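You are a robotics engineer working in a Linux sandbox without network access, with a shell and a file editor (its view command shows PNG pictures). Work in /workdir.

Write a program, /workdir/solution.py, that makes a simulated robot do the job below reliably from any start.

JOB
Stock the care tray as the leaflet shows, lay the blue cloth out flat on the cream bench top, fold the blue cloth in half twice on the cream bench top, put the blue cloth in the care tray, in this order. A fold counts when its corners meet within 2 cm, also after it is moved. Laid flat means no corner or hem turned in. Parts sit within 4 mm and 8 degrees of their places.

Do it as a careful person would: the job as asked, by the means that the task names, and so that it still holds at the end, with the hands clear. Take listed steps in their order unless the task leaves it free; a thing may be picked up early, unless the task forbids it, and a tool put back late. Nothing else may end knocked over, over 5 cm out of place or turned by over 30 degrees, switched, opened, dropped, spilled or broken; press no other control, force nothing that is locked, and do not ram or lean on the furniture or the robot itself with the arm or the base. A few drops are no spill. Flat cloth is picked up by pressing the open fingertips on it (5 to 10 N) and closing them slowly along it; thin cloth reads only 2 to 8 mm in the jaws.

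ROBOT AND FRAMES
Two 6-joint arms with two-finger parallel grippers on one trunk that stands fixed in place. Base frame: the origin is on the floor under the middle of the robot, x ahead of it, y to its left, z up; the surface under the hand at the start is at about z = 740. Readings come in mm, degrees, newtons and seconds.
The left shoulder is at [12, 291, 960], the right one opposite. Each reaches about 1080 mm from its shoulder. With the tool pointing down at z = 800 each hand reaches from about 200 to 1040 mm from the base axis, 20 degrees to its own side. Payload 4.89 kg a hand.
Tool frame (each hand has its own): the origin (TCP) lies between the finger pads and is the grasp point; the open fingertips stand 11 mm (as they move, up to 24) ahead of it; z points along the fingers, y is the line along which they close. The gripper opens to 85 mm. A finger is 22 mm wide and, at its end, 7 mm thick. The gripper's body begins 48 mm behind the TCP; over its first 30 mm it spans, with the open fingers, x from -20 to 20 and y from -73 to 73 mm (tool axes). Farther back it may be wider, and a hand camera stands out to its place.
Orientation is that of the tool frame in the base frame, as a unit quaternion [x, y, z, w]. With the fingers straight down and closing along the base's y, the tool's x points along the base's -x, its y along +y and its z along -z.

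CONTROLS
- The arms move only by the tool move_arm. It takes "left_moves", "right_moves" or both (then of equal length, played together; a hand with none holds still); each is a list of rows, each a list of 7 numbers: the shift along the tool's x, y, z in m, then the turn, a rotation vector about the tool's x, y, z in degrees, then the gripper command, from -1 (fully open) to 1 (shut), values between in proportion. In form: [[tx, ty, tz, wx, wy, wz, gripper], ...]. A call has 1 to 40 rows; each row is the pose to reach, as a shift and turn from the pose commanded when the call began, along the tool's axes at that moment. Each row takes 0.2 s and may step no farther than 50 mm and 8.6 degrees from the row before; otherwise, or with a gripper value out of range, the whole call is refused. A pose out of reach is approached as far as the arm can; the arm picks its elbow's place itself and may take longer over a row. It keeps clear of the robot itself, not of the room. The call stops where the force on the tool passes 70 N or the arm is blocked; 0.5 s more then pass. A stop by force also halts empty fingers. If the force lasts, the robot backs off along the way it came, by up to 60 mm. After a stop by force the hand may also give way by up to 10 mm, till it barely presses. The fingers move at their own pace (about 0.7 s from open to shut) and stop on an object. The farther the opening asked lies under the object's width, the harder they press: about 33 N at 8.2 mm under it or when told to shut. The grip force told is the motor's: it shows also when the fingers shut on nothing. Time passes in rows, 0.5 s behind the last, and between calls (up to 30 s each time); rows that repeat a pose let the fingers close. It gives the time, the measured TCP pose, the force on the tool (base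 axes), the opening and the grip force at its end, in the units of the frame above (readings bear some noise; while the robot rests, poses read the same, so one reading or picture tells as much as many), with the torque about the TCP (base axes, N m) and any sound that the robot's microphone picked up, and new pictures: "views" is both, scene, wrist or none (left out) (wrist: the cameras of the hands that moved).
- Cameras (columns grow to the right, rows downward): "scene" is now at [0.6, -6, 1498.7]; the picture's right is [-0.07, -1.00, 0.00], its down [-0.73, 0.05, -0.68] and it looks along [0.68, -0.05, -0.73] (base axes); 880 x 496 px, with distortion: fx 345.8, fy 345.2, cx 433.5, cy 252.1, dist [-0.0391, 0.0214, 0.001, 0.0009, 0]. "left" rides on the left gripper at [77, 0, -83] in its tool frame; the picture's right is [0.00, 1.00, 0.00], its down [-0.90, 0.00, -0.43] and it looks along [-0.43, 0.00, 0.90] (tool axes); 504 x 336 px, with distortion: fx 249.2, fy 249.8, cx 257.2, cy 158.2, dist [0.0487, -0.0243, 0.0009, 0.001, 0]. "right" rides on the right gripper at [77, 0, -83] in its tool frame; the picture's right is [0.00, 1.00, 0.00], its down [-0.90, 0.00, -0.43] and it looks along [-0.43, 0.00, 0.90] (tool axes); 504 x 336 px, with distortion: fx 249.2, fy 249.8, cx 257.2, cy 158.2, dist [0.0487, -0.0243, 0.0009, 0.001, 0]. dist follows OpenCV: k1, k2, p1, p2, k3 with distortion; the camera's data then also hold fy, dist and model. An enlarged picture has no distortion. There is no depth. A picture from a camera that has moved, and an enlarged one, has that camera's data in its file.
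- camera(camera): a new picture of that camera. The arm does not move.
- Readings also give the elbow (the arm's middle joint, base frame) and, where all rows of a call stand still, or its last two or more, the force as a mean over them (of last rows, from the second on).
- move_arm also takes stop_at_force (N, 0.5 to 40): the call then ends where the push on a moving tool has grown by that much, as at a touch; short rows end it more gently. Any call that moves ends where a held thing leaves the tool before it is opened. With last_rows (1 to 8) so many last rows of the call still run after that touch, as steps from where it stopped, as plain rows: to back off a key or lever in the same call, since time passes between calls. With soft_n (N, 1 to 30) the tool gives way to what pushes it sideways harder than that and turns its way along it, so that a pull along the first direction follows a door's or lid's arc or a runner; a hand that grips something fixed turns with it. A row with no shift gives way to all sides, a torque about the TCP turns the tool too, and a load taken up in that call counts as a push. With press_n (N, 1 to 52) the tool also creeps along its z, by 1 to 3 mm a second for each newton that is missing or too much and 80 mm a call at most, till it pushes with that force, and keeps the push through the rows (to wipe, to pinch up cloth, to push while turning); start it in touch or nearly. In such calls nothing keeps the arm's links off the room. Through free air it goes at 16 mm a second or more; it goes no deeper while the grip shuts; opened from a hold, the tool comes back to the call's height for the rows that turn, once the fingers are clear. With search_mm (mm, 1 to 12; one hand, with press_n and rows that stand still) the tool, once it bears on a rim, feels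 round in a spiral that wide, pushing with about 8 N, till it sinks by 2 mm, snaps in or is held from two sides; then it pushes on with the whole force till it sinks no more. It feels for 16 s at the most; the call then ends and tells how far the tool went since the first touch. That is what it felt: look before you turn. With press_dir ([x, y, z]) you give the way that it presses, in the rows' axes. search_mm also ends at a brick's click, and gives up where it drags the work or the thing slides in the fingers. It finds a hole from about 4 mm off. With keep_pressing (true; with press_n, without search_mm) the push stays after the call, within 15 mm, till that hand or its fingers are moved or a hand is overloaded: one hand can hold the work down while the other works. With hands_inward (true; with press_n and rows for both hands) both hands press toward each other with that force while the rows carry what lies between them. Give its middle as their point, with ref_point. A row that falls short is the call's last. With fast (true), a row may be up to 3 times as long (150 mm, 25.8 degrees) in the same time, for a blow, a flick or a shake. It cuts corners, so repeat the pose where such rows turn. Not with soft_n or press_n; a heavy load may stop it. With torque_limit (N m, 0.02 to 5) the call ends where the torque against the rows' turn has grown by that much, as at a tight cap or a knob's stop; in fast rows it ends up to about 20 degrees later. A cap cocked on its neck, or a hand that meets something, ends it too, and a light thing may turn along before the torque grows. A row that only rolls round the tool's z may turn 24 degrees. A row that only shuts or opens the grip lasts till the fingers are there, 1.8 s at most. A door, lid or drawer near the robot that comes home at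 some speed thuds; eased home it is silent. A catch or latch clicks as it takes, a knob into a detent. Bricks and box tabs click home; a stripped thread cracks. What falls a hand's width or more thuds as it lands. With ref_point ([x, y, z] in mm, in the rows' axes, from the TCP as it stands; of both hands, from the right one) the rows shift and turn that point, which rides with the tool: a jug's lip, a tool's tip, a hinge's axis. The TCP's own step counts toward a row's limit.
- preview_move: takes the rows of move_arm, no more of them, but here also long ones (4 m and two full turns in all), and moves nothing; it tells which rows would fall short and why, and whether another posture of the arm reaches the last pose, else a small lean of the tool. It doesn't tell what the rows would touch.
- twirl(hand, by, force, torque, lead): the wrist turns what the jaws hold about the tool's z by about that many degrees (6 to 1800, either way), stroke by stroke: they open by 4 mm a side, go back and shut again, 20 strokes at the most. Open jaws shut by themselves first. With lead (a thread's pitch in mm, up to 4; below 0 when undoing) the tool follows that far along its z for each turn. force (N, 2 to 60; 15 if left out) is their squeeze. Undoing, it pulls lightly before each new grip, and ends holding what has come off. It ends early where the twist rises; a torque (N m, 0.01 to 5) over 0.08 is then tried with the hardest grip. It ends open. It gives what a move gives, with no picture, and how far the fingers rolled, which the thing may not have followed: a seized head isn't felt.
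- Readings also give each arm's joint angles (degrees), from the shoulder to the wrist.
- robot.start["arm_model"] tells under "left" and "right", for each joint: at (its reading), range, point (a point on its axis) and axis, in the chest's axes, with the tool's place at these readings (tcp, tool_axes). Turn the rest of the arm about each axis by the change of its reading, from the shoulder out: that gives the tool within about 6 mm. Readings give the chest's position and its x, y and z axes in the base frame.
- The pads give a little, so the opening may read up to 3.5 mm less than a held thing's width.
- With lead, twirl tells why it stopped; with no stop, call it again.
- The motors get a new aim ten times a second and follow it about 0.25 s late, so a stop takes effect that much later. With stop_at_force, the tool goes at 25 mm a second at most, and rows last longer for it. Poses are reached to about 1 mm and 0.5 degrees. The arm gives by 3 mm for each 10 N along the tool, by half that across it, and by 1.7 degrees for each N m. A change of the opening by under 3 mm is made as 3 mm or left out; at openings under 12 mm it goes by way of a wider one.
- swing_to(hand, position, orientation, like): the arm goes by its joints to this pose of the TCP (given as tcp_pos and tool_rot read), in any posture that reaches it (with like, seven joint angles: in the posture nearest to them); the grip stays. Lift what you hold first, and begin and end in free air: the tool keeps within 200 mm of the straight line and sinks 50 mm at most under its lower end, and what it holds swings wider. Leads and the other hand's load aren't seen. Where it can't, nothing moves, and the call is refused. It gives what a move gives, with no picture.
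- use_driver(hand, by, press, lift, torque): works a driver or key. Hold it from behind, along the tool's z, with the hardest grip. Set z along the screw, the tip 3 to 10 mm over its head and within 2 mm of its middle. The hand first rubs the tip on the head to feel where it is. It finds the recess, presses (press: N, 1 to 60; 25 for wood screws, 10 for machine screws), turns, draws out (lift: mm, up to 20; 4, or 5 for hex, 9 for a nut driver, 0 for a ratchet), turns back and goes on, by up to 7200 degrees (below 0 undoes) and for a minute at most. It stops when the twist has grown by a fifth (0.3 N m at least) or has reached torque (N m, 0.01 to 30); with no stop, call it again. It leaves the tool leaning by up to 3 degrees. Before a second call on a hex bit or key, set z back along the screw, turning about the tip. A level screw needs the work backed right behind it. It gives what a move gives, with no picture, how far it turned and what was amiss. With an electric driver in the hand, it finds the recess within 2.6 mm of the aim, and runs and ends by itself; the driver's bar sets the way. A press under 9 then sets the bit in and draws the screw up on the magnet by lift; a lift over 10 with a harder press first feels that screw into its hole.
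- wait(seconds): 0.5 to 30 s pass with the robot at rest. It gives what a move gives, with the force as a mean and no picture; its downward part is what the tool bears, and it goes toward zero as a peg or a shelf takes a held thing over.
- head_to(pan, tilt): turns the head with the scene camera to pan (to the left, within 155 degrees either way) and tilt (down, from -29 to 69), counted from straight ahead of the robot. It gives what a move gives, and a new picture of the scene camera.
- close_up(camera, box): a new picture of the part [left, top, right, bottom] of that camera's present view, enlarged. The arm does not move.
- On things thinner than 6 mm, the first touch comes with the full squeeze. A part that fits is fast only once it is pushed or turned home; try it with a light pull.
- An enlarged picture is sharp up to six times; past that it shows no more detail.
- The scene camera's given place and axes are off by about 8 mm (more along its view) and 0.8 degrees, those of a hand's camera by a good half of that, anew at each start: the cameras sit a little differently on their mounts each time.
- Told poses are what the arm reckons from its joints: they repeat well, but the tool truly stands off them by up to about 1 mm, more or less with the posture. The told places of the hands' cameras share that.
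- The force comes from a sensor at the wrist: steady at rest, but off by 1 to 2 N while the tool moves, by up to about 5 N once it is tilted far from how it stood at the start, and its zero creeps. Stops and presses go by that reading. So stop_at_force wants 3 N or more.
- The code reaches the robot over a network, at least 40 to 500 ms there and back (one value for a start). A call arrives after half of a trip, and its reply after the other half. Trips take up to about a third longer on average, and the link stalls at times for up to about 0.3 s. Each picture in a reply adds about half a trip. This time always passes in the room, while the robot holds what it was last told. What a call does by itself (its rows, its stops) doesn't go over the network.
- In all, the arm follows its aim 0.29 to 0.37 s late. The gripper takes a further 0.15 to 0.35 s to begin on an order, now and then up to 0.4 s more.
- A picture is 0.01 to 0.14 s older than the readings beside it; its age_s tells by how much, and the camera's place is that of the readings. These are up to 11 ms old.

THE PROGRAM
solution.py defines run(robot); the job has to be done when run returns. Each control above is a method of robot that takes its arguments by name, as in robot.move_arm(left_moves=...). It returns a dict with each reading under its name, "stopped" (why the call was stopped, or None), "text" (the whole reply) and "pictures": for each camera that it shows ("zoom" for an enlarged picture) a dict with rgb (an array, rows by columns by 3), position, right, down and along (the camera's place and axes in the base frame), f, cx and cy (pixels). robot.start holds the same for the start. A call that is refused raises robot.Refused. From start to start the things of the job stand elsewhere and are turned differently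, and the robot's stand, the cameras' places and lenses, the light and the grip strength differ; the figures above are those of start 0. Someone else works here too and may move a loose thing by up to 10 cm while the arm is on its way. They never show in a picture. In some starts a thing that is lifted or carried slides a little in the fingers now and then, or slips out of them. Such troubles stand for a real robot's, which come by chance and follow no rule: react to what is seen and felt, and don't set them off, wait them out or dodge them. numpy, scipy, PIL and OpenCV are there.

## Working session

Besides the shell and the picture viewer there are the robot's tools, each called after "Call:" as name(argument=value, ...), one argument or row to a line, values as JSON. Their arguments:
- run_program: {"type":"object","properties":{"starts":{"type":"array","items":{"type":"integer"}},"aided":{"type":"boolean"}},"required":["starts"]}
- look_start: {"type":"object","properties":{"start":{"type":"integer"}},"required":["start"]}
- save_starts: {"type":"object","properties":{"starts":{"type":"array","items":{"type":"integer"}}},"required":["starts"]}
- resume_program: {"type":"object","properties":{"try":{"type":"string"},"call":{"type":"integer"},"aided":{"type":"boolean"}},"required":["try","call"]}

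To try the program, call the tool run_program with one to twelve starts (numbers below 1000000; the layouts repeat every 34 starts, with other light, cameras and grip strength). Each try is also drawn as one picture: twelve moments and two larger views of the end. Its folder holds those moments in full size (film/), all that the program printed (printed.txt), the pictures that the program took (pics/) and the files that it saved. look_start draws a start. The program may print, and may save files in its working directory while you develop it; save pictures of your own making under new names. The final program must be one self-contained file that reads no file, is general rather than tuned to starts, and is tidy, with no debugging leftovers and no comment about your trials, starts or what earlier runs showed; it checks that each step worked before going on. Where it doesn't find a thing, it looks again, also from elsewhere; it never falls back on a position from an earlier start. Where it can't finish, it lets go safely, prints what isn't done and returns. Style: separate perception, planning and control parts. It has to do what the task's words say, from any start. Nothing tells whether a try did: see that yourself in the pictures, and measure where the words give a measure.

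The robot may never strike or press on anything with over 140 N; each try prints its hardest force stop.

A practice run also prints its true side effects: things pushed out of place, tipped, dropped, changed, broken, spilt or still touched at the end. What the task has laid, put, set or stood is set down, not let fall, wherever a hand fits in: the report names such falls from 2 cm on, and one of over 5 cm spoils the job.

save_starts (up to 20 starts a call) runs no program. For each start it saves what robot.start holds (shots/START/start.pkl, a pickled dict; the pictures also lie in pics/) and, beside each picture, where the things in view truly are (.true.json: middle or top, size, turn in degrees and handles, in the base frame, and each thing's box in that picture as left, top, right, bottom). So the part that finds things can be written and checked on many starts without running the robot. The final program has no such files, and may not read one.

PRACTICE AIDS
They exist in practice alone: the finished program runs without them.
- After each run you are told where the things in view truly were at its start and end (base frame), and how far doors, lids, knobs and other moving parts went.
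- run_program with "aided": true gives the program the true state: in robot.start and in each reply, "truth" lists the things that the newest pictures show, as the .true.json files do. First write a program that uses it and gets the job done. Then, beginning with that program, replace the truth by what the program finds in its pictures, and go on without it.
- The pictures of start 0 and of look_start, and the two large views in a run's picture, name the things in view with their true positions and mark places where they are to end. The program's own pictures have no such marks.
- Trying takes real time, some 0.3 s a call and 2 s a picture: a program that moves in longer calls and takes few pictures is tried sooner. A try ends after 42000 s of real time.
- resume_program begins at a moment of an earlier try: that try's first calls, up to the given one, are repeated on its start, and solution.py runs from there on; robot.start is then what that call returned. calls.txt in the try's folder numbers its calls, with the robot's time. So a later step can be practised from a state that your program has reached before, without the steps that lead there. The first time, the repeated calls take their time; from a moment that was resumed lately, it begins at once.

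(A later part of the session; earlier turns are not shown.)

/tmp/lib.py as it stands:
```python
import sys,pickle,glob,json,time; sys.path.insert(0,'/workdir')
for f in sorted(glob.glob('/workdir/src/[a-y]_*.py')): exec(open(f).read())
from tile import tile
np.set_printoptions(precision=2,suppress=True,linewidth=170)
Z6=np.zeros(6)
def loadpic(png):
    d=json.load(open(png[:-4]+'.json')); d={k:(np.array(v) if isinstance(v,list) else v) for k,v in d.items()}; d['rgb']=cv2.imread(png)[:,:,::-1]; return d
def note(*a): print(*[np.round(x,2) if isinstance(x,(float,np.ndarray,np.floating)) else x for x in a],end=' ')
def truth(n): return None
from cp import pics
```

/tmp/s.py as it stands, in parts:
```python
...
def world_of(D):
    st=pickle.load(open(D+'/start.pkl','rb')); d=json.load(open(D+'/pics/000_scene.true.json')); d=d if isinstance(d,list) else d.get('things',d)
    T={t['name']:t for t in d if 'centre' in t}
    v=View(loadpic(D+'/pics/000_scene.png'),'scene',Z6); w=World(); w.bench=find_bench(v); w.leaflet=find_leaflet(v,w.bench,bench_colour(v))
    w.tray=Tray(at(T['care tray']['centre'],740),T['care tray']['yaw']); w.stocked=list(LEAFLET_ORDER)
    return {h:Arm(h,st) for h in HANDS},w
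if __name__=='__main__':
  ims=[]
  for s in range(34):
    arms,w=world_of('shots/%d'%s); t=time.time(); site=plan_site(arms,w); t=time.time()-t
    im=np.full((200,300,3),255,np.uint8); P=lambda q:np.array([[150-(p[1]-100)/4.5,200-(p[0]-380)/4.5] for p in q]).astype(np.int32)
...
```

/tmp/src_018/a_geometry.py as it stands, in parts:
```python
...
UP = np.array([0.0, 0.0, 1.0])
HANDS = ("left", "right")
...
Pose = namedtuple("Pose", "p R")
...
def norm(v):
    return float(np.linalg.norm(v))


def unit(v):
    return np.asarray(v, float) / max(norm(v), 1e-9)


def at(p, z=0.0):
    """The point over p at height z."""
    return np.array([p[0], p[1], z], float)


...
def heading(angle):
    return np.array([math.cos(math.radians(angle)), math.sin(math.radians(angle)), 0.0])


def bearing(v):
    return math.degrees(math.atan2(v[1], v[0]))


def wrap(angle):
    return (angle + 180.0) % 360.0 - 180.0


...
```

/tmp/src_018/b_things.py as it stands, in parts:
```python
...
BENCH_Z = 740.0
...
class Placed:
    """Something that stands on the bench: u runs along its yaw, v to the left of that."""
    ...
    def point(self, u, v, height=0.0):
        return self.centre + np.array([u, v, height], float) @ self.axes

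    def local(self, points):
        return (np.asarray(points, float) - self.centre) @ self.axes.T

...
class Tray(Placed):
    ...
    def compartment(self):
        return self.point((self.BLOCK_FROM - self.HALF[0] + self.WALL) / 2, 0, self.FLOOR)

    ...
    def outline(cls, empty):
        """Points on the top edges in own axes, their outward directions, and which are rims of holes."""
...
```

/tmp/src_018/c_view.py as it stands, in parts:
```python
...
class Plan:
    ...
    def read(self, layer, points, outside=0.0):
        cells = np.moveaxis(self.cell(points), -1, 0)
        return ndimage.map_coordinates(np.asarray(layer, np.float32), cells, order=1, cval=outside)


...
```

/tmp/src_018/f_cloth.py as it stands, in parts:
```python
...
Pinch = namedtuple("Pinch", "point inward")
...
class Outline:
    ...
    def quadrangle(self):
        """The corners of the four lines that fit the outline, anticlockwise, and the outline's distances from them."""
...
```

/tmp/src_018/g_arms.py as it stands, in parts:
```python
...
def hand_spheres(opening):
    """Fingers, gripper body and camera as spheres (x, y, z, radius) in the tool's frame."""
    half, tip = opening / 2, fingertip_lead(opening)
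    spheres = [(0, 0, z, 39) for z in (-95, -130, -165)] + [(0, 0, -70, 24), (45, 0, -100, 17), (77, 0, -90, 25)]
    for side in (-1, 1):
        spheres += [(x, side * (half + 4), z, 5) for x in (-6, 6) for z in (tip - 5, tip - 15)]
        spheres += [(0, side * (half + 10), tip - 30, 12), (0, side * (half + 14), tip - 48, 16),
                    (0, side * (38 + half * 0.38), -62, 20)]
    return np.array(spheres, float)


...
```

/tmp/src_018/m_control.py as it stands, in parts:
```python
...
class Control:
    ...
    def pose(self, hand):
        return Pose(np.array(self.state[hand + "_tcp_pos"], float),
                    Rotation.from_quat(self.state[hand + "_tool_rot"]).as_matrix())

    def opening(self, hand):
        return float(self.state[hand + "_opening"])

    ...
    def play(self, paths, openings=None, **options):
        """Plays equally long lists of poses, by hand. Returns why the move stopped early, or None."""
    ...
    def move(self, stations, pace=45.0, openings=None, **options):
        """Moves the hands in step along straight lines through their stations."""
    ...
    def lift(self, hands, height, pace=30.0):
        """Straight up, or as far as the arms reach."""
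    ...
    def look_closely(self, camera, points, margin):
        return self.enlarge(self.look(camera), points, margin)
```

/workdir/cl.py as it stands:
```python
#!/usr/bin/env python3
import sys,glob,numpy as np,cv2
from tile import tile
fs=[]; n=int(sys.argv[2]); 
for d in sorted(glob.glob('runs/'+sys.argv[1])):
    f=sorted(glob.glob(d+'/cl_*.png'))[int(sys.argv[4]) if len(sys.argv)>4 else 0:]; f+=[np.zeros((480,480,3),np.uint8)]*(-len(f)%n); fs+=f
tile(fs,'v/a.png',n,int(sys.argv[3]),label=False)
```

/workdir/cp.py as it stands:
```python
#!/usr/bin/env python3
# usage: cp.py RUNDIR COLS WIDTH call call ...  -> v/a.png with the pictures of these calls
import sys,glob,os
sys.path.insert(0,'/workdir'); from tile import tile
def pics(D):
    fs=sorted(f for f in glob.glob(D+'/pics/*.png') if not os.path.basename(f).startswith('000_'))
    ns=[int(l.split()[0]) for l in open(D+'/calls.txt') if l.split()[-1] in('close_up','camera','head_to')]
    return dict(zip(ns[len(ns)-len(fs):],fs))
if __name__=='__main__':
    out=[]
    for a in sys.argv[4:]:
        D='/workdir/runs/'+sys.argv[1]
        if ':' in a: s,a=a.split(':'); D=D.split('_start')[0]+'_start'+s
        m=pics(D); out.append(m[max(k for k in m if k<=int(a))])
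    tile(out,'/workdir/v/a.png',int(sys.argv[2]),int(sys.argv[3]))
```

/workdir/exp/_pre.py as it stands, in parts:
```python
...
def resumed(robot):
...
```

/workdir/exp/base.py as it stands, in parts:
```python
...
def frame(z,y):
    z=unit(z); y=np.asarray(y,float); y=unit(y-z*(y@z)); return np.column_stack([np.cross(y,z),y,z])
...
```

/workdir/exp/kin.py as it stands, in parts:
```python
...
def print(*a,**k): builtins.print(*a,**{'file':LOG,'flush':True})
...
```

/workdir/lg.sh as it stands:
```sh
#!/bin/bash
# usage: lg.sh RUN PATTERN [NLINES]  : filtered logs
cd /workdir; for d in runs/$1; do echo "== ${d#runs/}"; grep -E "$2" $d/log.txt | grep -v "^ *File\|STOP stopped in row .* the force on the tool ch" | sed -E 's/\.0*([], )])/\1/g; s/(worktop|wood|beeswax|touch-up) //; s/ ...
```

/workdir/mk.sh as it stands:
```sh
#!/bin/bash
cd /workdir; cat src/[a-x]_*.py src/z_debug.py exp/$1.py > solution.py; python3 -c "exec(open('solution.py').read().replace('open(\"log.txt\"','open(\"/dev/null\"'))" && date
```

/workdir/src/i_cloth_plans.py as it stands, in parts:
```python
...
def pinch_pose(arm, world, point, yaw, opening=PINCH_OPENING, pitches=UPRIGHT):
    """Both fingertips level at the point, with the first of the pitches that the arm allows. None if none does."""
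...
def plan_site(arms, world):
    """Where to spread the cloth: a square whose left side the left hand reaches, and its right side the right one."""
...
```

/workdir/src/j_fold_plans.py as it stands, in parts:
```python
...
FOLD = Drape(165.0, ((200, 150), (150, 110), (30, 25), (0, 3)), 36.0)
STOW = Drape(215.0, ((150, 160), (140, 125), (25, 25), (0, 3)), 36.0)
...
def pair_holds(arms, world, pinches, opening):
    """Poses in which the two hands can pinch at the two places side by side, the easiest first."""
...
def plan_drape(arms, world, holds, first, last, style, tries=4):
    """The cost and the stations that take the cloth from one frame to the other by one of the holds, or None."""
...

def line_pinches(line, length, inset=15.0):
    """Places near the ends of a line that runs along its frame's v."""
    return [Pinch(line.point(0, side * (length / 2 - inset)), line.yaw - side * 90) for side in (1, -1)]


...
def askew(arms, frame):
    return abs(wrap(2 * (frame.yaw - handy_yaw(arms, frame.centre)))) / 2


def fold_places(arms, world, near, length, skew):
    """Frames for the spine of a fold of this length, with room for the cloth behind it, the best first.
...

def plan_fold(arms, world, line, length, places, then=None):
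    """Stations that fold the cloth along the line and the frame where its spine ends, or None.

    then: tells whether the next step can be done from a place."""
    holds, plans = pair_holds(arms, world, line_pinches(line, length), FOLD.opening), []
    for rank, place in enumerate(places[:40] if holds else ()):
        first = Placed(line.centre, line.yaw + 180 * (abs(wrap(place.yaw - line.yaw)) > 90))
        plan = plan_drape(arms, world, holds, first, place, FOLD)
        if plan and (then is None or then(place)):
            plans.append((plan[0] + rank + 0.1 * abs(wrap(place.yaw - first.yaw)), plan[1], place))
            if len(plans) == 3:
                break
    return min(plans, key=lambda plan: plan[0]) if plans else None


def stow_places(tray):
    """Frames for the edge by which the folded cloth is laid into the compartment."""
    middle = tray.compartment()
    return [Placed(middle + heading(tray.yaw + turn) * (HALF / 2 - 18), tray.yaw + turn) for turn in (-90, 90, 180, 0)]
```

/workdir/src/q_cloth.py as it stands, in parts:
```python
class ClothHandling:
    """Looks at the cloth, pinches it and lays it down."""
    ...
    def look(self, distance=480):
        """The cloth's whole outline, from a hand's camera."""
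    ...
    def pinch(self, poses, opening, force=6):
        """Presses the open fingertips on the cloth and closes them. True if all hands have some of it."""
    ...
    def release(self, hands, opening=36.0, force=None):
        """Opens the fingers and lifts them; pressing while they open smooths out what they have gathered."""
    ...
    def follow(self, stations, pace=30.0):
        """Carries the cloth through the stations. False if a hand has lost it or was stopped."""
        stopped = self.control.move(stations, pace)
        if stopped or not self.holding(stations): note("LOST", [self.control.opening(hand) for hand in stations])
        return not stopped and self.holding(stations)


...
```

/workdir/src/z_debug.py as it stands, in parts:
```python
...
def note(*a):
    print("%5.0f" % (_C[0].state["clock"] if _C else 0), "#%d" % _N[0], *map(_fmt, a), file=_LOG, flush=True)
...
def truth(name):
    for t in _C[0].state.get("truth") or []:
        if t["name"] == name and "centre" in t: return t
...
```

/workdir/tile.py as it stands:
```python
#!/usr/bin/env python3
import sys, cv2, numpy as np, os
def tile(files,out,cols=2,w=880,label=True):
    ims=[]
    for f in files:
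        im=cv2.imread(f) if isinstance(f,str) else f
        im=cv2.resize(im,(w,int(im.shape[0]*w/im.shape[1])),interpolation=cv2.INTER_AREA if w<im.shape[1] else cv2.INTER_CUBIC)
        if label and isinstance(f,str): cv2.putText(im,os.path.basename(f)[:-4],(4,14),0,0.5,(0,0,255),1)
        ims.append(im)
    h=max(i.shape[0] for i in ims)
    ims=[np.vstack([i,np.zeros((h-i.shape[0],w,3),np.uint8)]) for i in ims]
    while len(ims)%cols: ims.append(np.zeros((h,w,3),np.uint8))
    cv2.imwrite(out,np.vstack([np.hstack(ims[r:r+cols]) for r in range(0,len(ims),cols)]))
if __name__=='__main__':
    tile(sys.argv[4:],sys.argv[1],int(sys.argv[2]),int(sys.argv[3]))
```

```bash
cd /workdir && cat > /tmp/t2.py <<'E'
import sys; sys.argv+=[]; 
exec(open('/tmp/s.py').read().split("if __name__")[0])
ims=[]
for s in range(34):
    arms,w=world_of('shots/%d'%s); site=plan_site(arms,w); t=time.time()
    im=np.full((200,300,3),255,np.uint8); P=lambda q:np.array([[150-(p[1]-100)/4.5,200-(p[0]-380)/4.5] for p in q]).astype(np.int32)
    cv2.polylines(im,[P([w.bench.point(u,v) for u,v in((0,-650),(0,650),(800,650),(800,-650))])],True,(0,0,0)); cv2.polylines(im,[P([w.tray.point(u,v) for u,v in((-155,-112),(-155,112),(155,112),(155,-112))])],True,(0,90,160))
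    cv2.polylines(im,[P([w.leaflet.point(0,-210),w.leaflet.point(0,210)])],False,(0,160,0)); txt='%d'%s
    def rect(f,L,col):
        C=[f.point(0,-L/2),f.point(0,L/2),f.point(-145,L/2),f.point(-145,-L/2)]; cv2.polylines(im,[P(C)],True,col); cv2.line(im,*map(tuple,P(C[:2])),col,2)
    second=lambda f: Placed(f.point(-72,0),f.yaw+90)
    p1=plan_fold(arms,w,site,290,fold_places(arms,w,site.centre,290,60),lambda f: (h:=pair_holds(arms,w,line_pinches(second(f),145),36)) and h[0][0]<75)
    t1=time.time()-t; t=time.time()
    if p1:
        rect(p1[2],290,(255,0,0)); txt+=' %.0f'%p1[0]
        l2=second(p1[2]); p2=plan_fold(arms,w,l2,145,fold_places(arms,w,l2.centre,145,0))
        if p2:
            rect(p2[2],145,(0,0,255)); txt+=' %.0f'%p2[0]
            f=Placed(p2[2].point(-10,0),p2[2].yaw); holds=pair_holds(arms,w,line_pinches(f,145),36); res=[]
            for last in stow_places(w.tray):
                first=Placed(f.centre,f.yaw+180*(abs(wrap(last.yaw-f.yaw))>90))
                p=plan_drape(arms,w,holds,first,last,STOW,8); res.append('%.0f'%p[0] if p else '-')
            txt+=' '+','.join(res)
    print(txt,'t %.1f %.1f'%(t1,time.time()-t), np.round(w.tray.centre[:2]), round(w.tray.yaw))
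    cv2.putText(im,txt,(3,14),0,0.5,(0,0,0)); ims.append(im)
tile(ims,'v/a.png',7,270)
E
timeout 550 python3 /tmp/t2.py
```

```text
0 10 7 22,23,42,42 t 1.3 1.0 [ 657. -250.] -94
1 13 7 4,23,42,- t 1.1 1.4 [ 660. -220.] -90
2 24 15 14,-,32,32 t 0.8 1.3 [ 654. -105.] -93
3 t 1.8 0.0 [660.  20.] -84
4 44 25 -,-,57,- t 0.9 1.1 [640. -70.] -96
5 17 16 33,42,43,43 t 0.8 0.8 [ 641. -109.] 94
6 36 7 4,23,42,42 t 0.9 1.2 [ 684. -160.] -91
7 24 t 0.9 1.3 [ 670. -243.] -86
8 19 6 22,23,42,42 t 1.1 0.9 [ 705. -209.] -91
9 26 24 45,-,-,- t 0.6 0.6 [ 716. -127.] -86
10 13 7 4,-,41,41 t 0.7 0.8 [ 647. -115.] -86
11 22 16 22,33,32,32 t 0.6 0.8 [659. -94.] -96
12 19 8 -,23,32,- t 1.0 1.1 [ 716. -210.] -100
13 46 15 54,-,44,- t 1.1 0.8 [ 709. -177.] -90
14 11 7 32,23,41,41 t 0.9 0.9 [ 663. -263.] -96
15 18 5 4,23,62,22 t 0.9 1.2 [615. 207.] 81
16 24 18 4,-,-,- t 0.7 1.3 [ 685. -122.] -93
17 57 34 -,-,-,- t 1.1 1.0 [711. -68.] -96
18 33 16 33,34,43,- t 0.7 0.6 [647. -68.] -85
19 18 18 33,33,33,33 t 0.7 0.7 [635. -97.] -97
20 12 7 22,33,42,32 t 0.7 0.9 [668. -93.] -86
21 38 7 22,-,-,- t 1.0 0.9 [ 719. -208.] -88
22 29 28 14,-,32,32 t 0.7 1.3 [620. -55.] -92
23 12 16 14,-,42,32 t 0.6 1.2 [ 715. -145.] -91
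24 18 8 4,23,42,- t 1.1 1.2 [ 663. -136.] -90
25 39 34 -,-,-,- t 0.6 0.5 [ 720. -110.] -96
26 12 8 4,23,53,- t 1.2 1.4 [ 655. -142.] -89
27 t 1.7 0.0 [670. -28.] 94
28 23 23 14,23,-,- t 0.6 1.4 [ 705. -130.] -98
29 28 15 33,34,34,- t 0.8 0.6 [678. -56.] -87
30 16 7 4,23,-,42 t 1.0 1.0 [ 624. -238.] -90
31 37 8 4,-,-,- t 1.5 1.2 [ 691. -191.] -85
32 10 7 4,-,41,41 t 1.0 1.0 [ 630. -137.] -86
33 16 6 4,23,41,41 t 1.0 1.1 [ 628. -160.] -89
```

```bash
cd /workdir && cat > exp/fl.py <<'E'
def own():
    return np.array(truth("blue cloth")["own_corners"], float)
def report(tag, frame):
    C = own(); L = frame.local(C); D = np.linalg.norm(C[:, None] - C[None], axis=2)
    pairs = sorted((D[i, j], i, j) for i in range(4) for j in range(i))
    if pairs[2][0] > 100:
        out = []
        for d, i, j in pairs[:2]:
            lo, hi = sorted((i, j), key=lambda k: C[k, 2]); out.append((d, L[hi] - L[lo], "at", L[lo][:2]))
        note("GAP", tag, out, truth("blue cloth")["lies_open"])
    else:
        o = np.argsort(C[:, 2]); note("GAP", tag, D.max(), o, L[o] - L[o[0]], "at", L[o[0]], truth("blue cloth")["lies_open"])
def midline(outline, along=None):
    corners, _ = outline.quadrangle(); corners = np.array([at(c, BENCH_Z) for c in corners])
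    mids = (corners + np.roll(corners, -1, 0)) / 2
    return [(Placed((mids[i] + mids[i + 2]) / 2, bearing(mids[i] - mids[i + 2]) - 90), norm(mids[i] - mids[i + 2])) for i in (0, 1)]
def drape(sp, stations, opening, force=None, pre=0, open_to=36):
    control = sp.control
    ok = sp.pinch({h: p[0] for h, p in stations.items()}, opening)
    if pre:
        d = unit(stations["left"][0].p - stations["right"][0].p)
        stations = {h: [Pose(q.p + (1 if h == "left" else -1) * pre / 2 * unit(at(a.p - b.p)), q.R) for q, a, b in zip(stations[h], stations["left"], stations["right"])] for h in HANDS}
    sp.follow({h: p[1:2] for h, p in stations.items()}, 25)
    sp.follow({h: p[2:-3] for h, p in stations.items()}, 25)
    control.look_closely("scene", (control.pose("left").p + control.pose("right").p) / 2 - UP * 70, 190); note("hang", own())
    sp.follow({h: p[-3:] for h, p in stations.items()}, 20)
    control.look_closely("scene", (control.pose("left").p + control.pose("right").p) / 2, 190)
    return stations
E
cat exp/fl.py > exp/f1.py; cat >> exp/f1.py <<'E'
def run(robot):
    try:
        control, survey = resumed(robot); sp = ClothHandling(control, survey); w = control.world; arms = sp.arms
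        o = sp.look(); second = lambda f: Placed(f.point(-72, 0), f.yaw + 90)
        places = fold_places(arms, w, at(o.centre, BENCH_Z), 290, 60)
        plans = [plan_fold(arms, w, l, n, places, lambda f: (h := pair_holds(arms, w, line_pinches(second(f), 145), 36)) and h[0][0] < 75) for l, n in midline(o)]
        cost, st, place = min(filter(None, plans), key=lambda p: p[0]); note("plan1", cost, place.centre, place.yaw)
        drape(sp, st, 36); report("held1", place); sp.release(HANDS, 36); sp.near = place.point(-70, 0); o = sp.look(400); report("fold1", place)
        l, n = min(midline(o), key=lambda m: m[1]); note("sides", [m[1] for m in midline(o)])
        cost, st, place = plan_fold(arms, w, l, n, fold_places(arms, w, l.centre, n, 0)); note("plan2", cost, place.centre, place.yaw)
        drape(sp, st, 36); report("held2", place); sp.release(HANDS, 36); sp.near = place.point(-70, 0); o = sp.look(300); report("fold2", place)
        note("sides", [m[1] for m in midline(o)])
        l, n = min(midline(o), key=lambda m: abs(wrap(2 * (m[0].yaw - place.yaw))))
        depth = [m[1] for m in midline(o) if m[1] != n][0]
        yaw = l.yaw + 180 * (abs(wrap(l.yaw - place.yaw)) > 90)
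        f = Placed(l.centre + heading(yaw) * (depth / 2 - 10), yaw); holds = pair_holds(arms, w, line_pinches(f, n), 36); res = []
        for last in stow_places(w.tray):
            first = Placed(f.centre, f.yaw + 180 * (abs(wrap(last.yaw - f.yaw)) > 90))
            p = plan_drape(arms, w, holds, first, last, STOW, 8)
            if p: res.append((*p, last, first.yaw == f.yaw))
        cost, st, place, same = min(res, key=lambda p: p[0]); note("plan3", cost, place.centre, place.yaw, same)
        drape(sp, st, 36); report("held3", place); sp.release(HANDS, 24); sp.near = w.tray.compartment(); o = sp.look(300); report("stow", place)
    except Exception:
        note(traceback.format_exc())
E
./res.sh f1 019_start1 019_start3 019_start4 019_start6
```

```text
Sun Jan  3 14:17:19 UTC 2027
```

Call:
resume_program(
  try="019_start1",
  call=179,
  aided=true,
)

```text
start 1: the program ran to its end; ended at 488 s after 64 calls; force stops 0; side effects: none; picture: runs/028_start1/film.png
truly, at the start (base frame, mm): care tray middle [660.0, -220.0, 760.0], turned -90.0 degrees; worktop oil bottle middle [703.0, -525.0, 793.0], turned -90.0 degrees; wood soap bottle middle [539.0, -427.0, 789.0], turned -2.0 degrees; beeswax jar middle [886.0, -215.0, 766.0], turned -69.0 degrees; touch-up stick middle [895.0, -307.0, 775.0], turned -139.0 degrees; touch-up pen middle [897.0, -132.0, 776.0], turned -73.0 degrees; blue cloth middle [661.0, 143.0, 757.0], its own corners [[657.0, 269.0, 741.0], [666.0, 164.0, 740.0], [752.0, 32.0, 741.0], [601.0, 159.0, 741.0]], 26% lying open; cream bench top top [880.0, -50.0, 740.0], turned -90.0 degrees; care tray top [660.0, -174.0, 746.0], turned -90.0 degrees
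truly, at the end (base frame, mm): care tray middle [660.0, -220.0, 760.0], turned -90.0 degrees; worktop oil bottle middle [703.0, -525.0, 793.0], turned -90.0 degrees; wood soap bottle middle [539.0, -427.0, 789.0], turned -2.0 degrees; beeswax jar middle [886.0, -215.0, 766.0], turned -69.0 degrees; touch-up stick middle [895.0, -307.0, 775.0], turned -139.0 degrees; touch-up pen middle [897.0, -132.0, 776.0], turned -73.0 degrees; blue cloth middle [674.0, -89.0, 764.0], its own corners [[719.0, -63.0, 810.0], [714.0, -5.0, 755.0], [693.0, 21.0, 741.0], [727.0, -83.0, 774.0]], 25% lying open; cream bench top top [880.0, -50.0, 740.0], turned -90.0 degrees; care tray top [660.0, -174.0, 746.0], turned -90.0 degrees; care kit leaflet middle [1058.0, -144.0, 873.0], turned -95.0 degrees
```

```bash
cd /workdir && W=260 ./lg.sh 028_start1 '.' ; grep -n "close_up" runs/028_start1/calls.txt | tail -12 | cut -c1-60 | tr '\n' ';'; ./cl.py 028_start1 4 480
```

```text
== 028_start1
383 #7 TRUE 0.94 [[852,289,748],[816,7,741],[531,35,741],[572,318,744]]
383 #7 plan1 2.42 [694.6,9.6,740] 255.0
402 #12 pinched ((2.40 2.50) (5.20 2.20)) ((left 2.40 2.50 0) (right 2 21.2 0))
406 #16 hang [[893,177,757],[882,173,768],[606,240,754],[612,239,754]]
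410 #19 GAP held1 ((3.74 [-2.7,2.4,1] at [-130.6,-147.4]) (25.5 [-21.7,7.6,11] at [-108.2,136])) 0.48
419 #25 TRUE 0.49 [[864,113,765],[852,92,756],[592,183,749],[595,185,748]]
419 #25 GAP fold1 ((3.74 [2.7,-2.4,1] at [-143.6,-141.6]) (25.8 [-23.4,6.2,9] at [-120.3,130.7])) 0.49
419 #25 sides (145.9 294.5)
419 #25 plan2 5.89 [564.3,77.1,740] 180.0
438 #30 pinched ((2 20.6) (2.40 6.20)) ((left 2 21 0) (right 2 5 0))
442 #34 hang [[778,148,759],[750,5,741],[746,118,744],[760,146,757]]
445 #37 GAP held2 157.5 [2,0,3,1] [[0,0,0],[-10,-36,2],[5,-20,2],[-38,119,5]] at [-118.7,-33.9,11] 0.30
455 #43 TRUE 0.31 [[697,155,754],[730,-2,756],[689,118,750],[683,137,753]]
455 #43 GAP fold2 160.4 [2,3,0,1] [[0,0,0],[6,-19,3],[-8,-37,4],[-41,120,6]] at [-124.7,-40.9,10] 0.31
455 #43 sides (183.3 161.6)
455 #43 plan3 4.13 [605.5,-174,746] -180 True
466 #48 pinched ((2 20.9) (0 16.2)) ((left 2 21.2 0) (right 0 15.4 0))
469 #49 LOST (2 0)
472 #50 LOST (2 0)
472 #52 hang [[771,-47,785],[726,-3,756],[698,32,741],[769,-72,789]]
476 #53 LOST (2 0)
476 #55 GAP held3 116.4 [2,1,3,0] [[0,0,0],[-21,27,14],[-33,106,35],[-19,84,70]] at [-87.5,-195,-5] 0.24
487 #64 TRUE 0.25 [[719,-63,810],[714,-5,755],[693,21,741],[727,-83,774]]
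487 #64 GAP stow 114.3 [2,1,3,0] [[0,0,0],[-21,26,14],[-34,104,33],[-26,84,69]] at [-87.5,-195,-5] 0.25
179:179 374.4 s close_up;186:186 382.9 s close_up;195:195 406.1 s close_up;198:198 409.9 s close_up;204:204 419.2 s close_up;213:213 441.7 s close_up;216:216 445.5 s close_up;222:222 454.8 s close_up;231:231 472.5 s close_up;234:234 475.9 s close_up;240:240 485.8 s close_up;243:243 487.6 s close_up;
```

View /workdir/v/a.png

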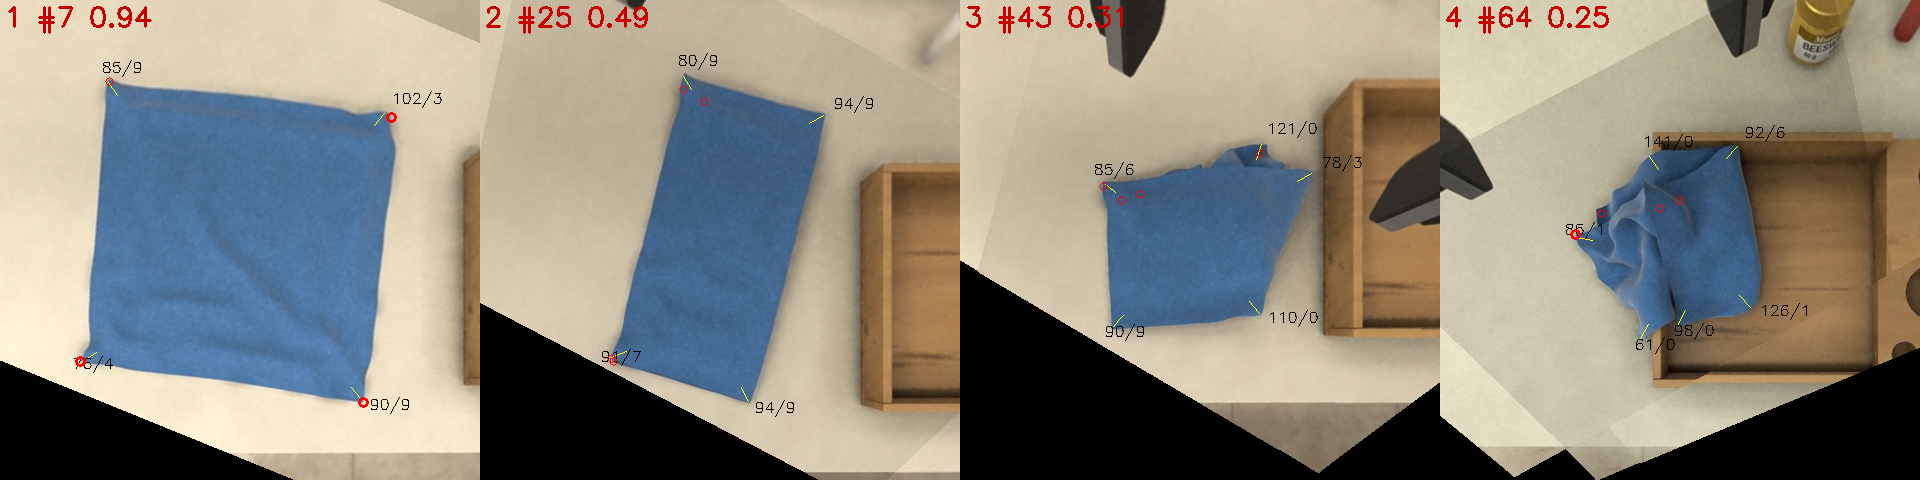

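```bash
cd /workdir && ./cp.py 028_start1 3 620 195 198 204 213 216 222
```

```text
(no output)
```

View /workdir/v/a.png

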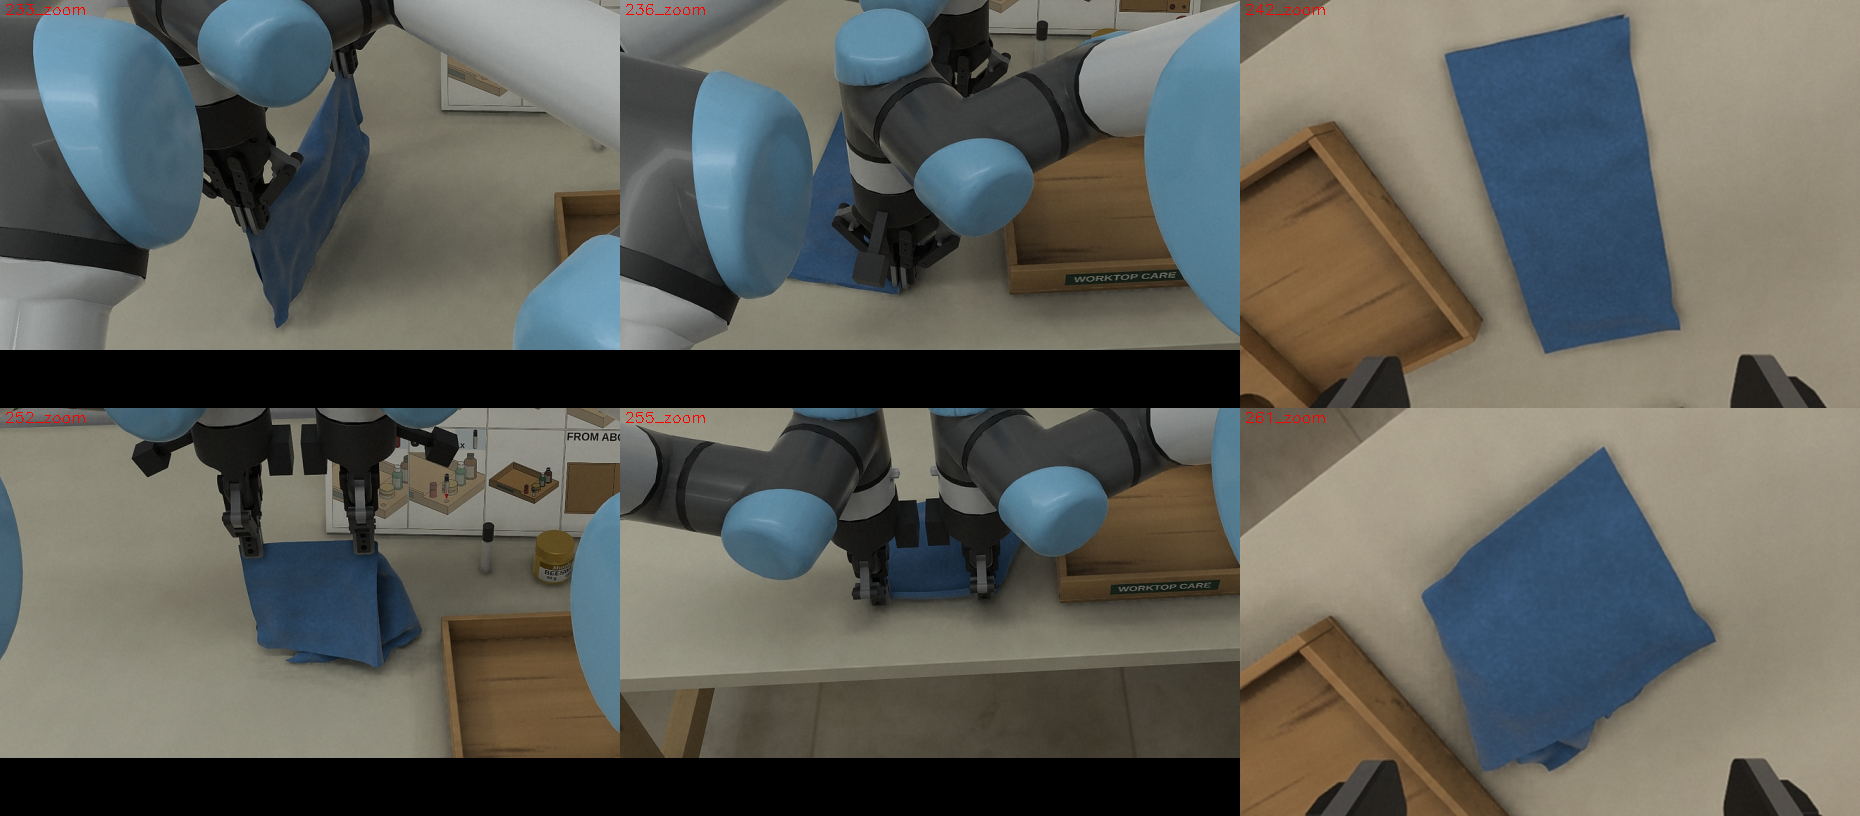

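```bash
cd /workdir && sed -i 's/(77, 0, -90, 25)\]/(77, 0, -90, 25)]\n    spheres += [(-36, 0, z, 17) for z in (-85, -115)]/' src/g_arms.py && cat exp/fl.py > exp/f2.py; cat >> exp/f2.py <<'E'
def run(robot):
    try:
        control, survey = resumed(robot); sp = ClothHandling(control, survey); w = control.world; arms = sp.arms
        o = sp.look()
        l, n = min(midline(o), key=lambda m: askew(arms, m[0]))
        yaw = l.yaw + 180 * (abs(wrap(l.yaw)) < 90)
        cost, st, place = plan_fold(arms, w, l, n, [Placed(l.centre + heading(yaw) * 70, yaw)]); note("plan1", cost, place.centre, place.yaw)
        drape(sp, st, 36); report("held1", place); sp.release(HANDS, 36); sp.near = place.point(-70, 0); o = sp.look(400); report("fold1", place)
        for k, (op, force, inset, pitch, v) in enumerate([(36, 10, 20, 0, 0), (50, 6, 20, 0, 0), (50, 10, 20, 0, 0), (64, 6, 20, 0, 0), (36, 6, 20, 14, 0), (50, 6, 20, 14, 0), (80, 8, 20, 0, 0), (50, 16, 20, 0, 0), (26, 6, 20, 0, 0)]):
            l, n = min(midline(o), key=lambda m: m[1]); p = max(line_pinches(l, n, inset), key=lambda p: p.point[0])
            p = Pinch(p.point + heading(p.inward + 90) * (k % 3 - 1) * 25, p.inward)
            pose = pinch_pose(arms["left"], w, p.point, p.inward, op, (pitch, pitch - 8, pitch - 16)) or pinch_pose(arms["left"], w, p.point, p.inward + 180, op, (pitch, pitch + 8))
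            note("TRY", op, force, inset, pitch)
            sp.pinch({"left": pose}, op, force); control.lift(["left"], 45, 15); control.play({"left": [control.pose("left")] * 3})
            note("up", control.opening("left"), control.state["left_grip_force"])
            control.look_closely("left", [p.point, p.point + UP * 45], 60)
            control.move({"left": [Pose(pose.p + UP * 4, pose.R)]}, 15); sp.release(["left"], min(op + 8, 85), 6); o = sp.look(380); report("after", place)
    except Exception:
        note(traceback.format_exc())
E
./res.sh f2 019_start1 019_start3 019_start4 019_start6
```

```text
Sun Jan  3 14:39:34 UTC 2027
```

Call:
resume_program(
  try="019_start1",
  call=179,
  aided=true,
)

```text
start 1: the program ran to its end; ended at 597 s after 151 calls; force stops 0; side effects: none; picture: runs/029_start1/film.png
truly, at the start (base frame, mm): care tray middle [660.0, -220.0, 760.0], turned -90.0 degrees; worktop oil bottle middle [703.0, -525.0, 793.0], turned -90.0 degrees; wood soap bottle middle [539.0, -427.0, 789.0], turned -2.0 degrees; beeswax jar middle [886.0, -215.0, 766.0], turned -69.0 degrees; touch-up stick middle [895.0, -307.0, 775.0], turned -139.0 degrees; touch-up pen middle [897.0, -132.0, 776.0], turned -73.0 degrees; blue cloth middle [661.0, 143.0, 757.0], its own corners [[657.0, 269.0, 741.0], [666.0, 164.0, 740.0], [752.0, 32.0, 741.0], [601.0, 159.0, 741.0]], 26% lying open; cream bench top top [880.0, -50.0, 740.0], turned -90.0 degrees; care tray top [660.0, -174.0, 746.0], turned -90.0 degrees
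truly, at the end (base frame, mm): care tray middle [660.0, -220.0, 760.0], turned -90.0 degrees; worktop oil bottle middle [703.0, -525.0, 793.0], turned -90.0 degrees; wood soap bottle middle [539.0, -427.0, 789.0], turned -2.0 degrees; beeswax jar middle [886.0, -215.0, 766.0], turned -69.0 degrees; touch-up stick middle [895.0, -307.0, 775.0], turned -139.0 degrees; touch-up pen middle [897.0, -132.0, 776.0], turned -73.0 degrees; blue cloth middle [755.0, 172.0, 747.0], its own corners [[831.0, 269.0, 754.0], [822.0, 103.0, 743.0], [852.0, 121.0, 746.0], [839.0, 230.0, 745.0]], 39% lying open; cream bench top top [880.0, -50.0, 740.0], turned -90.0 degrees; care tray top [660.0, -174.0, 746.0], turned -90.0 degrees
```

```bash
cd /workdir && W=200 ./lg.sh 029_start1 'TRY|pinched|up|GAP|Error|hang' ; ./cp.py 029_start1 5 390 $(grep " up " runs/029_start1/log.txt | awk '{print substr($2,2)+179+2}')
```

```text
== 029_start1
400 #12 pinched ((2.40 3.80) (2 8.50)) ((left 2.40 4.30 0) (right 2 8.40 0))
404 #16 hang [[857,288,757],[810,13,758],[806,-5,758],[849,287,758]]
408 #19 GAP held1 ((4.58 [1.2,-1.9,4] at [-130.1,-145.3]) (16.5 [1.9,16.4,1] at [-131.2,132.8])) 0.48
419 #25 GAP fold1 ((6.08 [0.1,-1,6] at [-135.1,-145.9]) (16.4 [1,16.3,2] at [-140.8,128.6])) 0.50
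419 #25 TRY 36 10 20 0
431 #29 pinched ((3.20 6)) ((left 2.40 4.10 0))
433 #31 up 2.40 4.60
440 #39 GAP after ((10.1 [-2.9,6.7,7] at [-142,-146.8]) (27 [2.7,26.5,4] at [-153.1,114.9])) 0.49
440 #39 TRY 50 6 20 0
449 #43 pinched ((11.6 20.6)) ((left 11.6 19.9 0))
451 #45 up 11.6 20.0
459 #53 GAP after ((9.85 [-6.7,5.2,5] at [-151.2,-137.9]) (20.2 [-0.5,20.1,2] at [-161.9,104.7])) 0.47
459 #53 TRY 50 10 20 0
467 #57 pinched ((10 20.1)) ((left 9.60 18.2 0))
469 #59 up 9.20 18.7
476 #67 GAP after ((6.40 [-0.7,-2.1,6] at [-157.4,-136.7]) (23.1 [-9.7,20.9,1] at [-165,97.3])) 0.47
476 #67 TRY 64 6 20 0
485 #71 pinched ((2.80 20.7)) ((left 2.80 20.9 0))
488 #73 up 2.80 20.9
495 #81 GAP after ((31.5 [6.8,-29.4,9] at [-181.6,-97.4]) (32.1 [-2.1,32,2] at [-177.4,75.5])) 0.44
495 #81 TRY 36 6 20 14
506 #85 pinched ((4.80 5.70)) ((left 4.40 4.20 14))
509 #87 up 4 4.10
516 #95 GAP after ((19.7 [3.1,-16.7,10] at [-180.9,-110.4]) (29.3 [-11.5,26.8,3] at [-177,72.5])) 0.45
516 #95 TRY 50 6 20 14
528 #99 pinched ((6.80 6.20)) ((left 5.20 1.70 14))
530 #101 up 4.80 2.10
538 #109 GAP after ((12.4 [-1.8,-9.3,8] at [-190.8,-103.6]) (27.8 [19.6,-19.7,0] at [-204.6,68])) 0.41
538 #109 TRY 80 8 20 0
550 #113 pinched ((4.80 4.20)) ((left 4 2.40 0))
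553 #115 up 2.80 20.7
560 #123 GAP after ((26.2 [11.1,-23.8,0] at [-209.6,75.4]) (44.8 [-0.5,-43.4,11] at [-194.8,-64.8])) 0.40
560 #123 TRY 50 16 20 0
569 #127 pinched ((2.80 20.6)) ((left 2.80 21 0))
572 #129 up 2.80 21.1
579 #137 GAP after ((24.8 [20.9,-13.5,0] at [-222,53.7]) (41.6 [8,-39.3,11] at [-204.8,-73.1])) 0.39
579 #137 TRY 26 6 20 0
586 #141 pinched ((4 20.8)) ((left 2.80 20.8 0))
589 #143 up 2.80 20.7
596 #151 GAP after ((35.1 [-27.5,-21.6,3] at [-204.2,40.9]) (40.8 [12.9,-37.7,9] at [-205,-87.3])) 0.39
```

View /workdir/v/a.png

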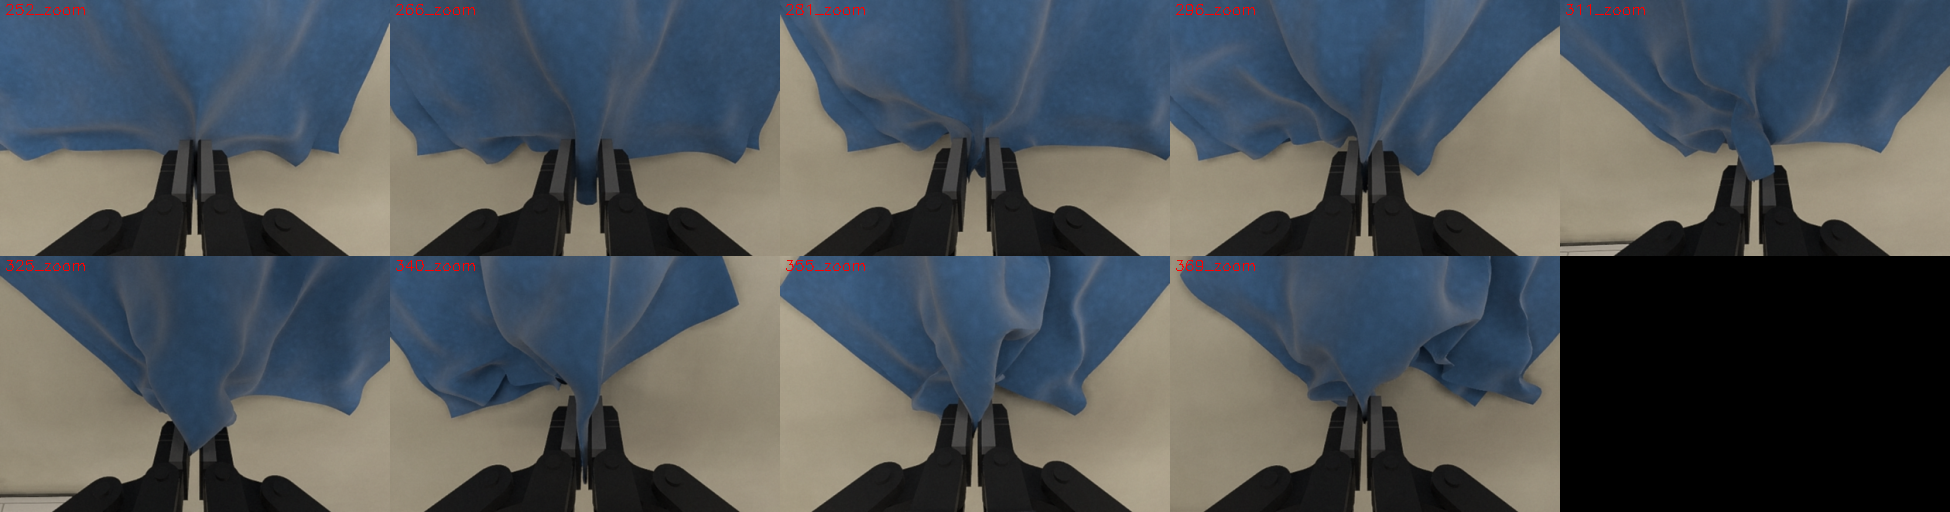

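```bash
cd /workdir && python3 - <<'E'
import re
s=open('src/j_fold_plans.py').read()
s=s.replace('''def line_pinches(line, length, inset=15.0):
    """Places near the ends of a line that runs along its frame's v."""
    return [Pinch(line.point(0, side * (length / 2 - inset)), line.yaw - side * 90) for side in (1, -1)]''','''def line_pinches(line, length, insets=(15.0, 15.0)):
    """Places near the ends of a line that runs along its frame's v."""
    return [Pinch(line.point(0, side * (length / 2 - inset)), line.yaw - side * 90) for side, inset in zip((1, -1), insets)]''')
s=s.replace('def plan_fold(arms, world, line, length, places, then=None):','def plan_fold(arms, world, line, pinches, places, style, then=None):')
s=s.replace('pair_holds(arms, world, line_pinches(line, length), FOLD.opening), []','pair_holds(arms, world, pinches, style.opening), []')
s=s.replace('plan_drape(arms, world, holds, first, place, FOLD)','plan_drape(arms, world, holds, first, place, style)')
open('src/j_fold_plans.py','w').write(s)
E
cat exp/fl.py > exp/f1.py; cat >> exp/f1.py <<'E'
def run(robot):
    try:
        control, survey = resumed(robot); sp = ClothHandling(control, survey); w = control.world; arms = sp.arms
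        o = sp.look(); second = lambda f: Placed(f.point(-72, 0), f.yaw + 90)
        places = fold_places(arms, w, at(o.centre, BENCH_Z), 290, 60)
        plans = [plan_fold(arms, w, l, line_pinches(l, n), places, FOLD, lambda f: (h := pair_holds(arms, w, line_pinches(second(f), 145, (20, 20)), 46)) and h[0][0] < 75) for l, n in midline(o)]
        cost, st, place = min(filter(None, plans), key=lambda p: p[0]); note("plan1", cost, place.centre, place.yaw)
        drape(sp, st, 36); report("held1", place); sp.release(HANDS, 36); sp.near = place.point(-70, 0); o = sp.look(400); report("fold1", place)
        l, n = min(midline(o), key=lambda m: m[1]); note("sides", [m[1] for m in midline(o)])
        ins = (15, 27) if l.axes[1] @ place.axes[0] > 0 else (27, 15)
        cost, st, place = plan_fold(arms, w, l, line_pinches(l, n, ins), fold_places(arms, w, l.centre, n, 0), FOLD._replace(opening=46)); note("plan2", cost, place.centre, place.yaw)
        drape(sp, st, 46); report("held2", place); sp.release(HANDS, 36); sp.near = place.point(-70, 0); o = sp.look(300); report("fold2", place)
        note("sides", [m[1] for m in midline(o)])
        l, n = min(midline(o), key=lambda m: abs(wrap(2 * (m[0].yaw - place.yaw))))
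        depth = [m[1] for m in midline(o) if m[1] != n][0]
        yaw = l.yaw + 180 * (abs(wrap(l.yaw - place.yaw)) > 90)
        f = Placed(l.centre + heading(yaw) * (depth / 2 - 15), yaw); holds = pair_holds(arms, w, line_pinches(f, n, (22, 22)), 44); res = []
        for last in stow_places(w.tray):
            first = Placed(f.centre, f.yaw + 180 * (abs(wrap(last.yaw - f.yaw)) > 90))
            p = plan_drape(arms, w, holds, first, last, STOW, 8)
            if p: res.append((*p, last, first.yaw == f.yaw))
        cost, st, place, same = min(res, key=lambda p: p[0]); note("plan3", cost, place.centre, place.yaw, same)
        drape(sp, st, 44); report("held3", place); sp.release(HANDS, 24); sp.near = w.tray.compartment(); o = sp.look(300); report("stow", place)
    except Exception:
        note(traceback.format_exc())
E
./res.sh f1 019_start1 019_start3 019_start4 019_start6
```

```text
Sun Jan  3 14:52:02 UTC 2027
```

Call:
resume_program(
  try="019_start1",
  call=179,
  aided=true,
)

```text
start 1: the program ran to its end; ended at 484 s after 61 calls; force stops 0; side effects: none; picture: runs/030_start1/film.png
truly, at the start (base frame, mm): care tray middle [660.0, -220.0, 760.0], turned -90.0 degrees; worktop oil bottle middle [703.0, -525.0, 793.0], turned -90.0 degrees; wood soap bottle middle [539.0, -427.0, 789.0], turned -2.0 degrees; beeswax jar middle [886.0, -215.0, 766.0], turned -69.0 degrees; touch-up stick middle [895.0, -307.0, 775.0], turned -139.0 degrees; touch-up pen middle [897.0, -132.0, 776.0], turned -73.0 degrees; blue cloth middle [661.0, 143.0, 757.0], its own corners [[657.0, 269.0, 741.0], [666.0, 164.0, 740.0], [752.0, 32.0, 741.0], [601.0, 159.0, 741.0]], 26% lying open; cream bench top top [880.0, -50.0, 740.0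], turned -90.0 degrees; care tray top [660.0, -174.0, 746.0], turned -90.0 degrees
truly, at the end (base frame, mm): care tray middle [660.0, -220.0, 760.0], turned -90.0 degrees; worktop oil bottle middle [703.0, -525.0, 793.0], turned -90.0 degrees; wood soap bottle middle [539.0, -427.0, 789.0], turned -2.0 degrees; beeswax jar middle [886.0, -215.0, 766.0], turned -69.0 degrees; touch-up stick middle [895.0, -307.0, 775.0], turned -139.0 degrees; touch-up pen middle [897.0, -132.0, 776.0], turned -73.0 degrees; blue cloth middle [678.0, -179.0, 754.0], its own corners [[730.0, -86.0, 752.0], [764.0, -207.0, 774.0], [720.0, -197.0, 747.0], [726.0, -86.0, 751.0]], 28% lying open; cream bench top top [880.0, -50.0, 740.0], turned -90.0 degrees; care tray top [660.0, -174.0, 746.0], turned -90.0 degrees; care kit leaflet middle [1058.0, -144.0, 873.0], turned -95.0 degrees
```

Call:
resume_program(
  try="019_start6",
  call=142,
  aided=true,
)

```text
start 6: the program ran to its end; ended at 405 s after 61 calls; force stops 0; side effects: none; picture: runs/031_start6/film.png
truly, at the start (base frame, mm): care tray middle [684.0, -160.0, 760.0], turned -91.0 degrees; worktop oil bottle middle [868.0, -189.0, 793.0], turned -43.0 degrees; wood soap bottle middle [795.0, -368.0, 789.0], turned -171.0 degrees; beeswax jar middle [632.0, -370.0, 766.0], turned -156.0 degrees; touch-up stick middle [781.0, -466.0, 775.0], turned -48.0 degrees; touch-up pen middle [936.0, -128.0, 776.0], turned -121.0 degrees; blue cloth middle [698.0, 180.0, 756.0], its own corners [[686.0, 300.0, 743.0], [708.0, 211.0, 741.0], [780.0, 75.0, 741.0], [709.0, 238.0, 779.0]], 24% lying open; cream bench top top [930.0, 0.0, 740.0], turned -90.0 degrees; care tray top [684.0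, -114.0, 746.0], turned -91.0 degrees
truly, at the end (base frame, mm): care tray middle [684.0, -160.0, 760.0], turned -91.0 degrees; worktop oil bottle middle [868.0, -189.0, 793.0], turned -43.0 degrees; wood soap bottle middle [795.0, -368.0, 789.0], turned -171.0 degrees; beeswax jar middle [632.0, -370.0, 766.0], turned -156.0 degrees; touch-up stick middle [781.0, -466.0, 775.0], turned -48.0 degrees; touch-up pen middle [936.0, -128.0, 776.0], turned -121.0 degrees; blue cloth middle [682.0, -100.0, 754.0], its own corners [[718.0, -198.0, 753.0], [754.0, -104.0, 746.0], [726.0, -140.0, 747.0], [759.0, -153.0, 756.0]], 27% lying open; cream bench top top [930.0, 0.0, 740.0], turned -90.0 degrees; care tray top [684.0, -114.0, 746.0], turned -91.0 degrees; care kit leaflet middle [1106.0, -53.0, 873.0], turned -95.0 degrees
```

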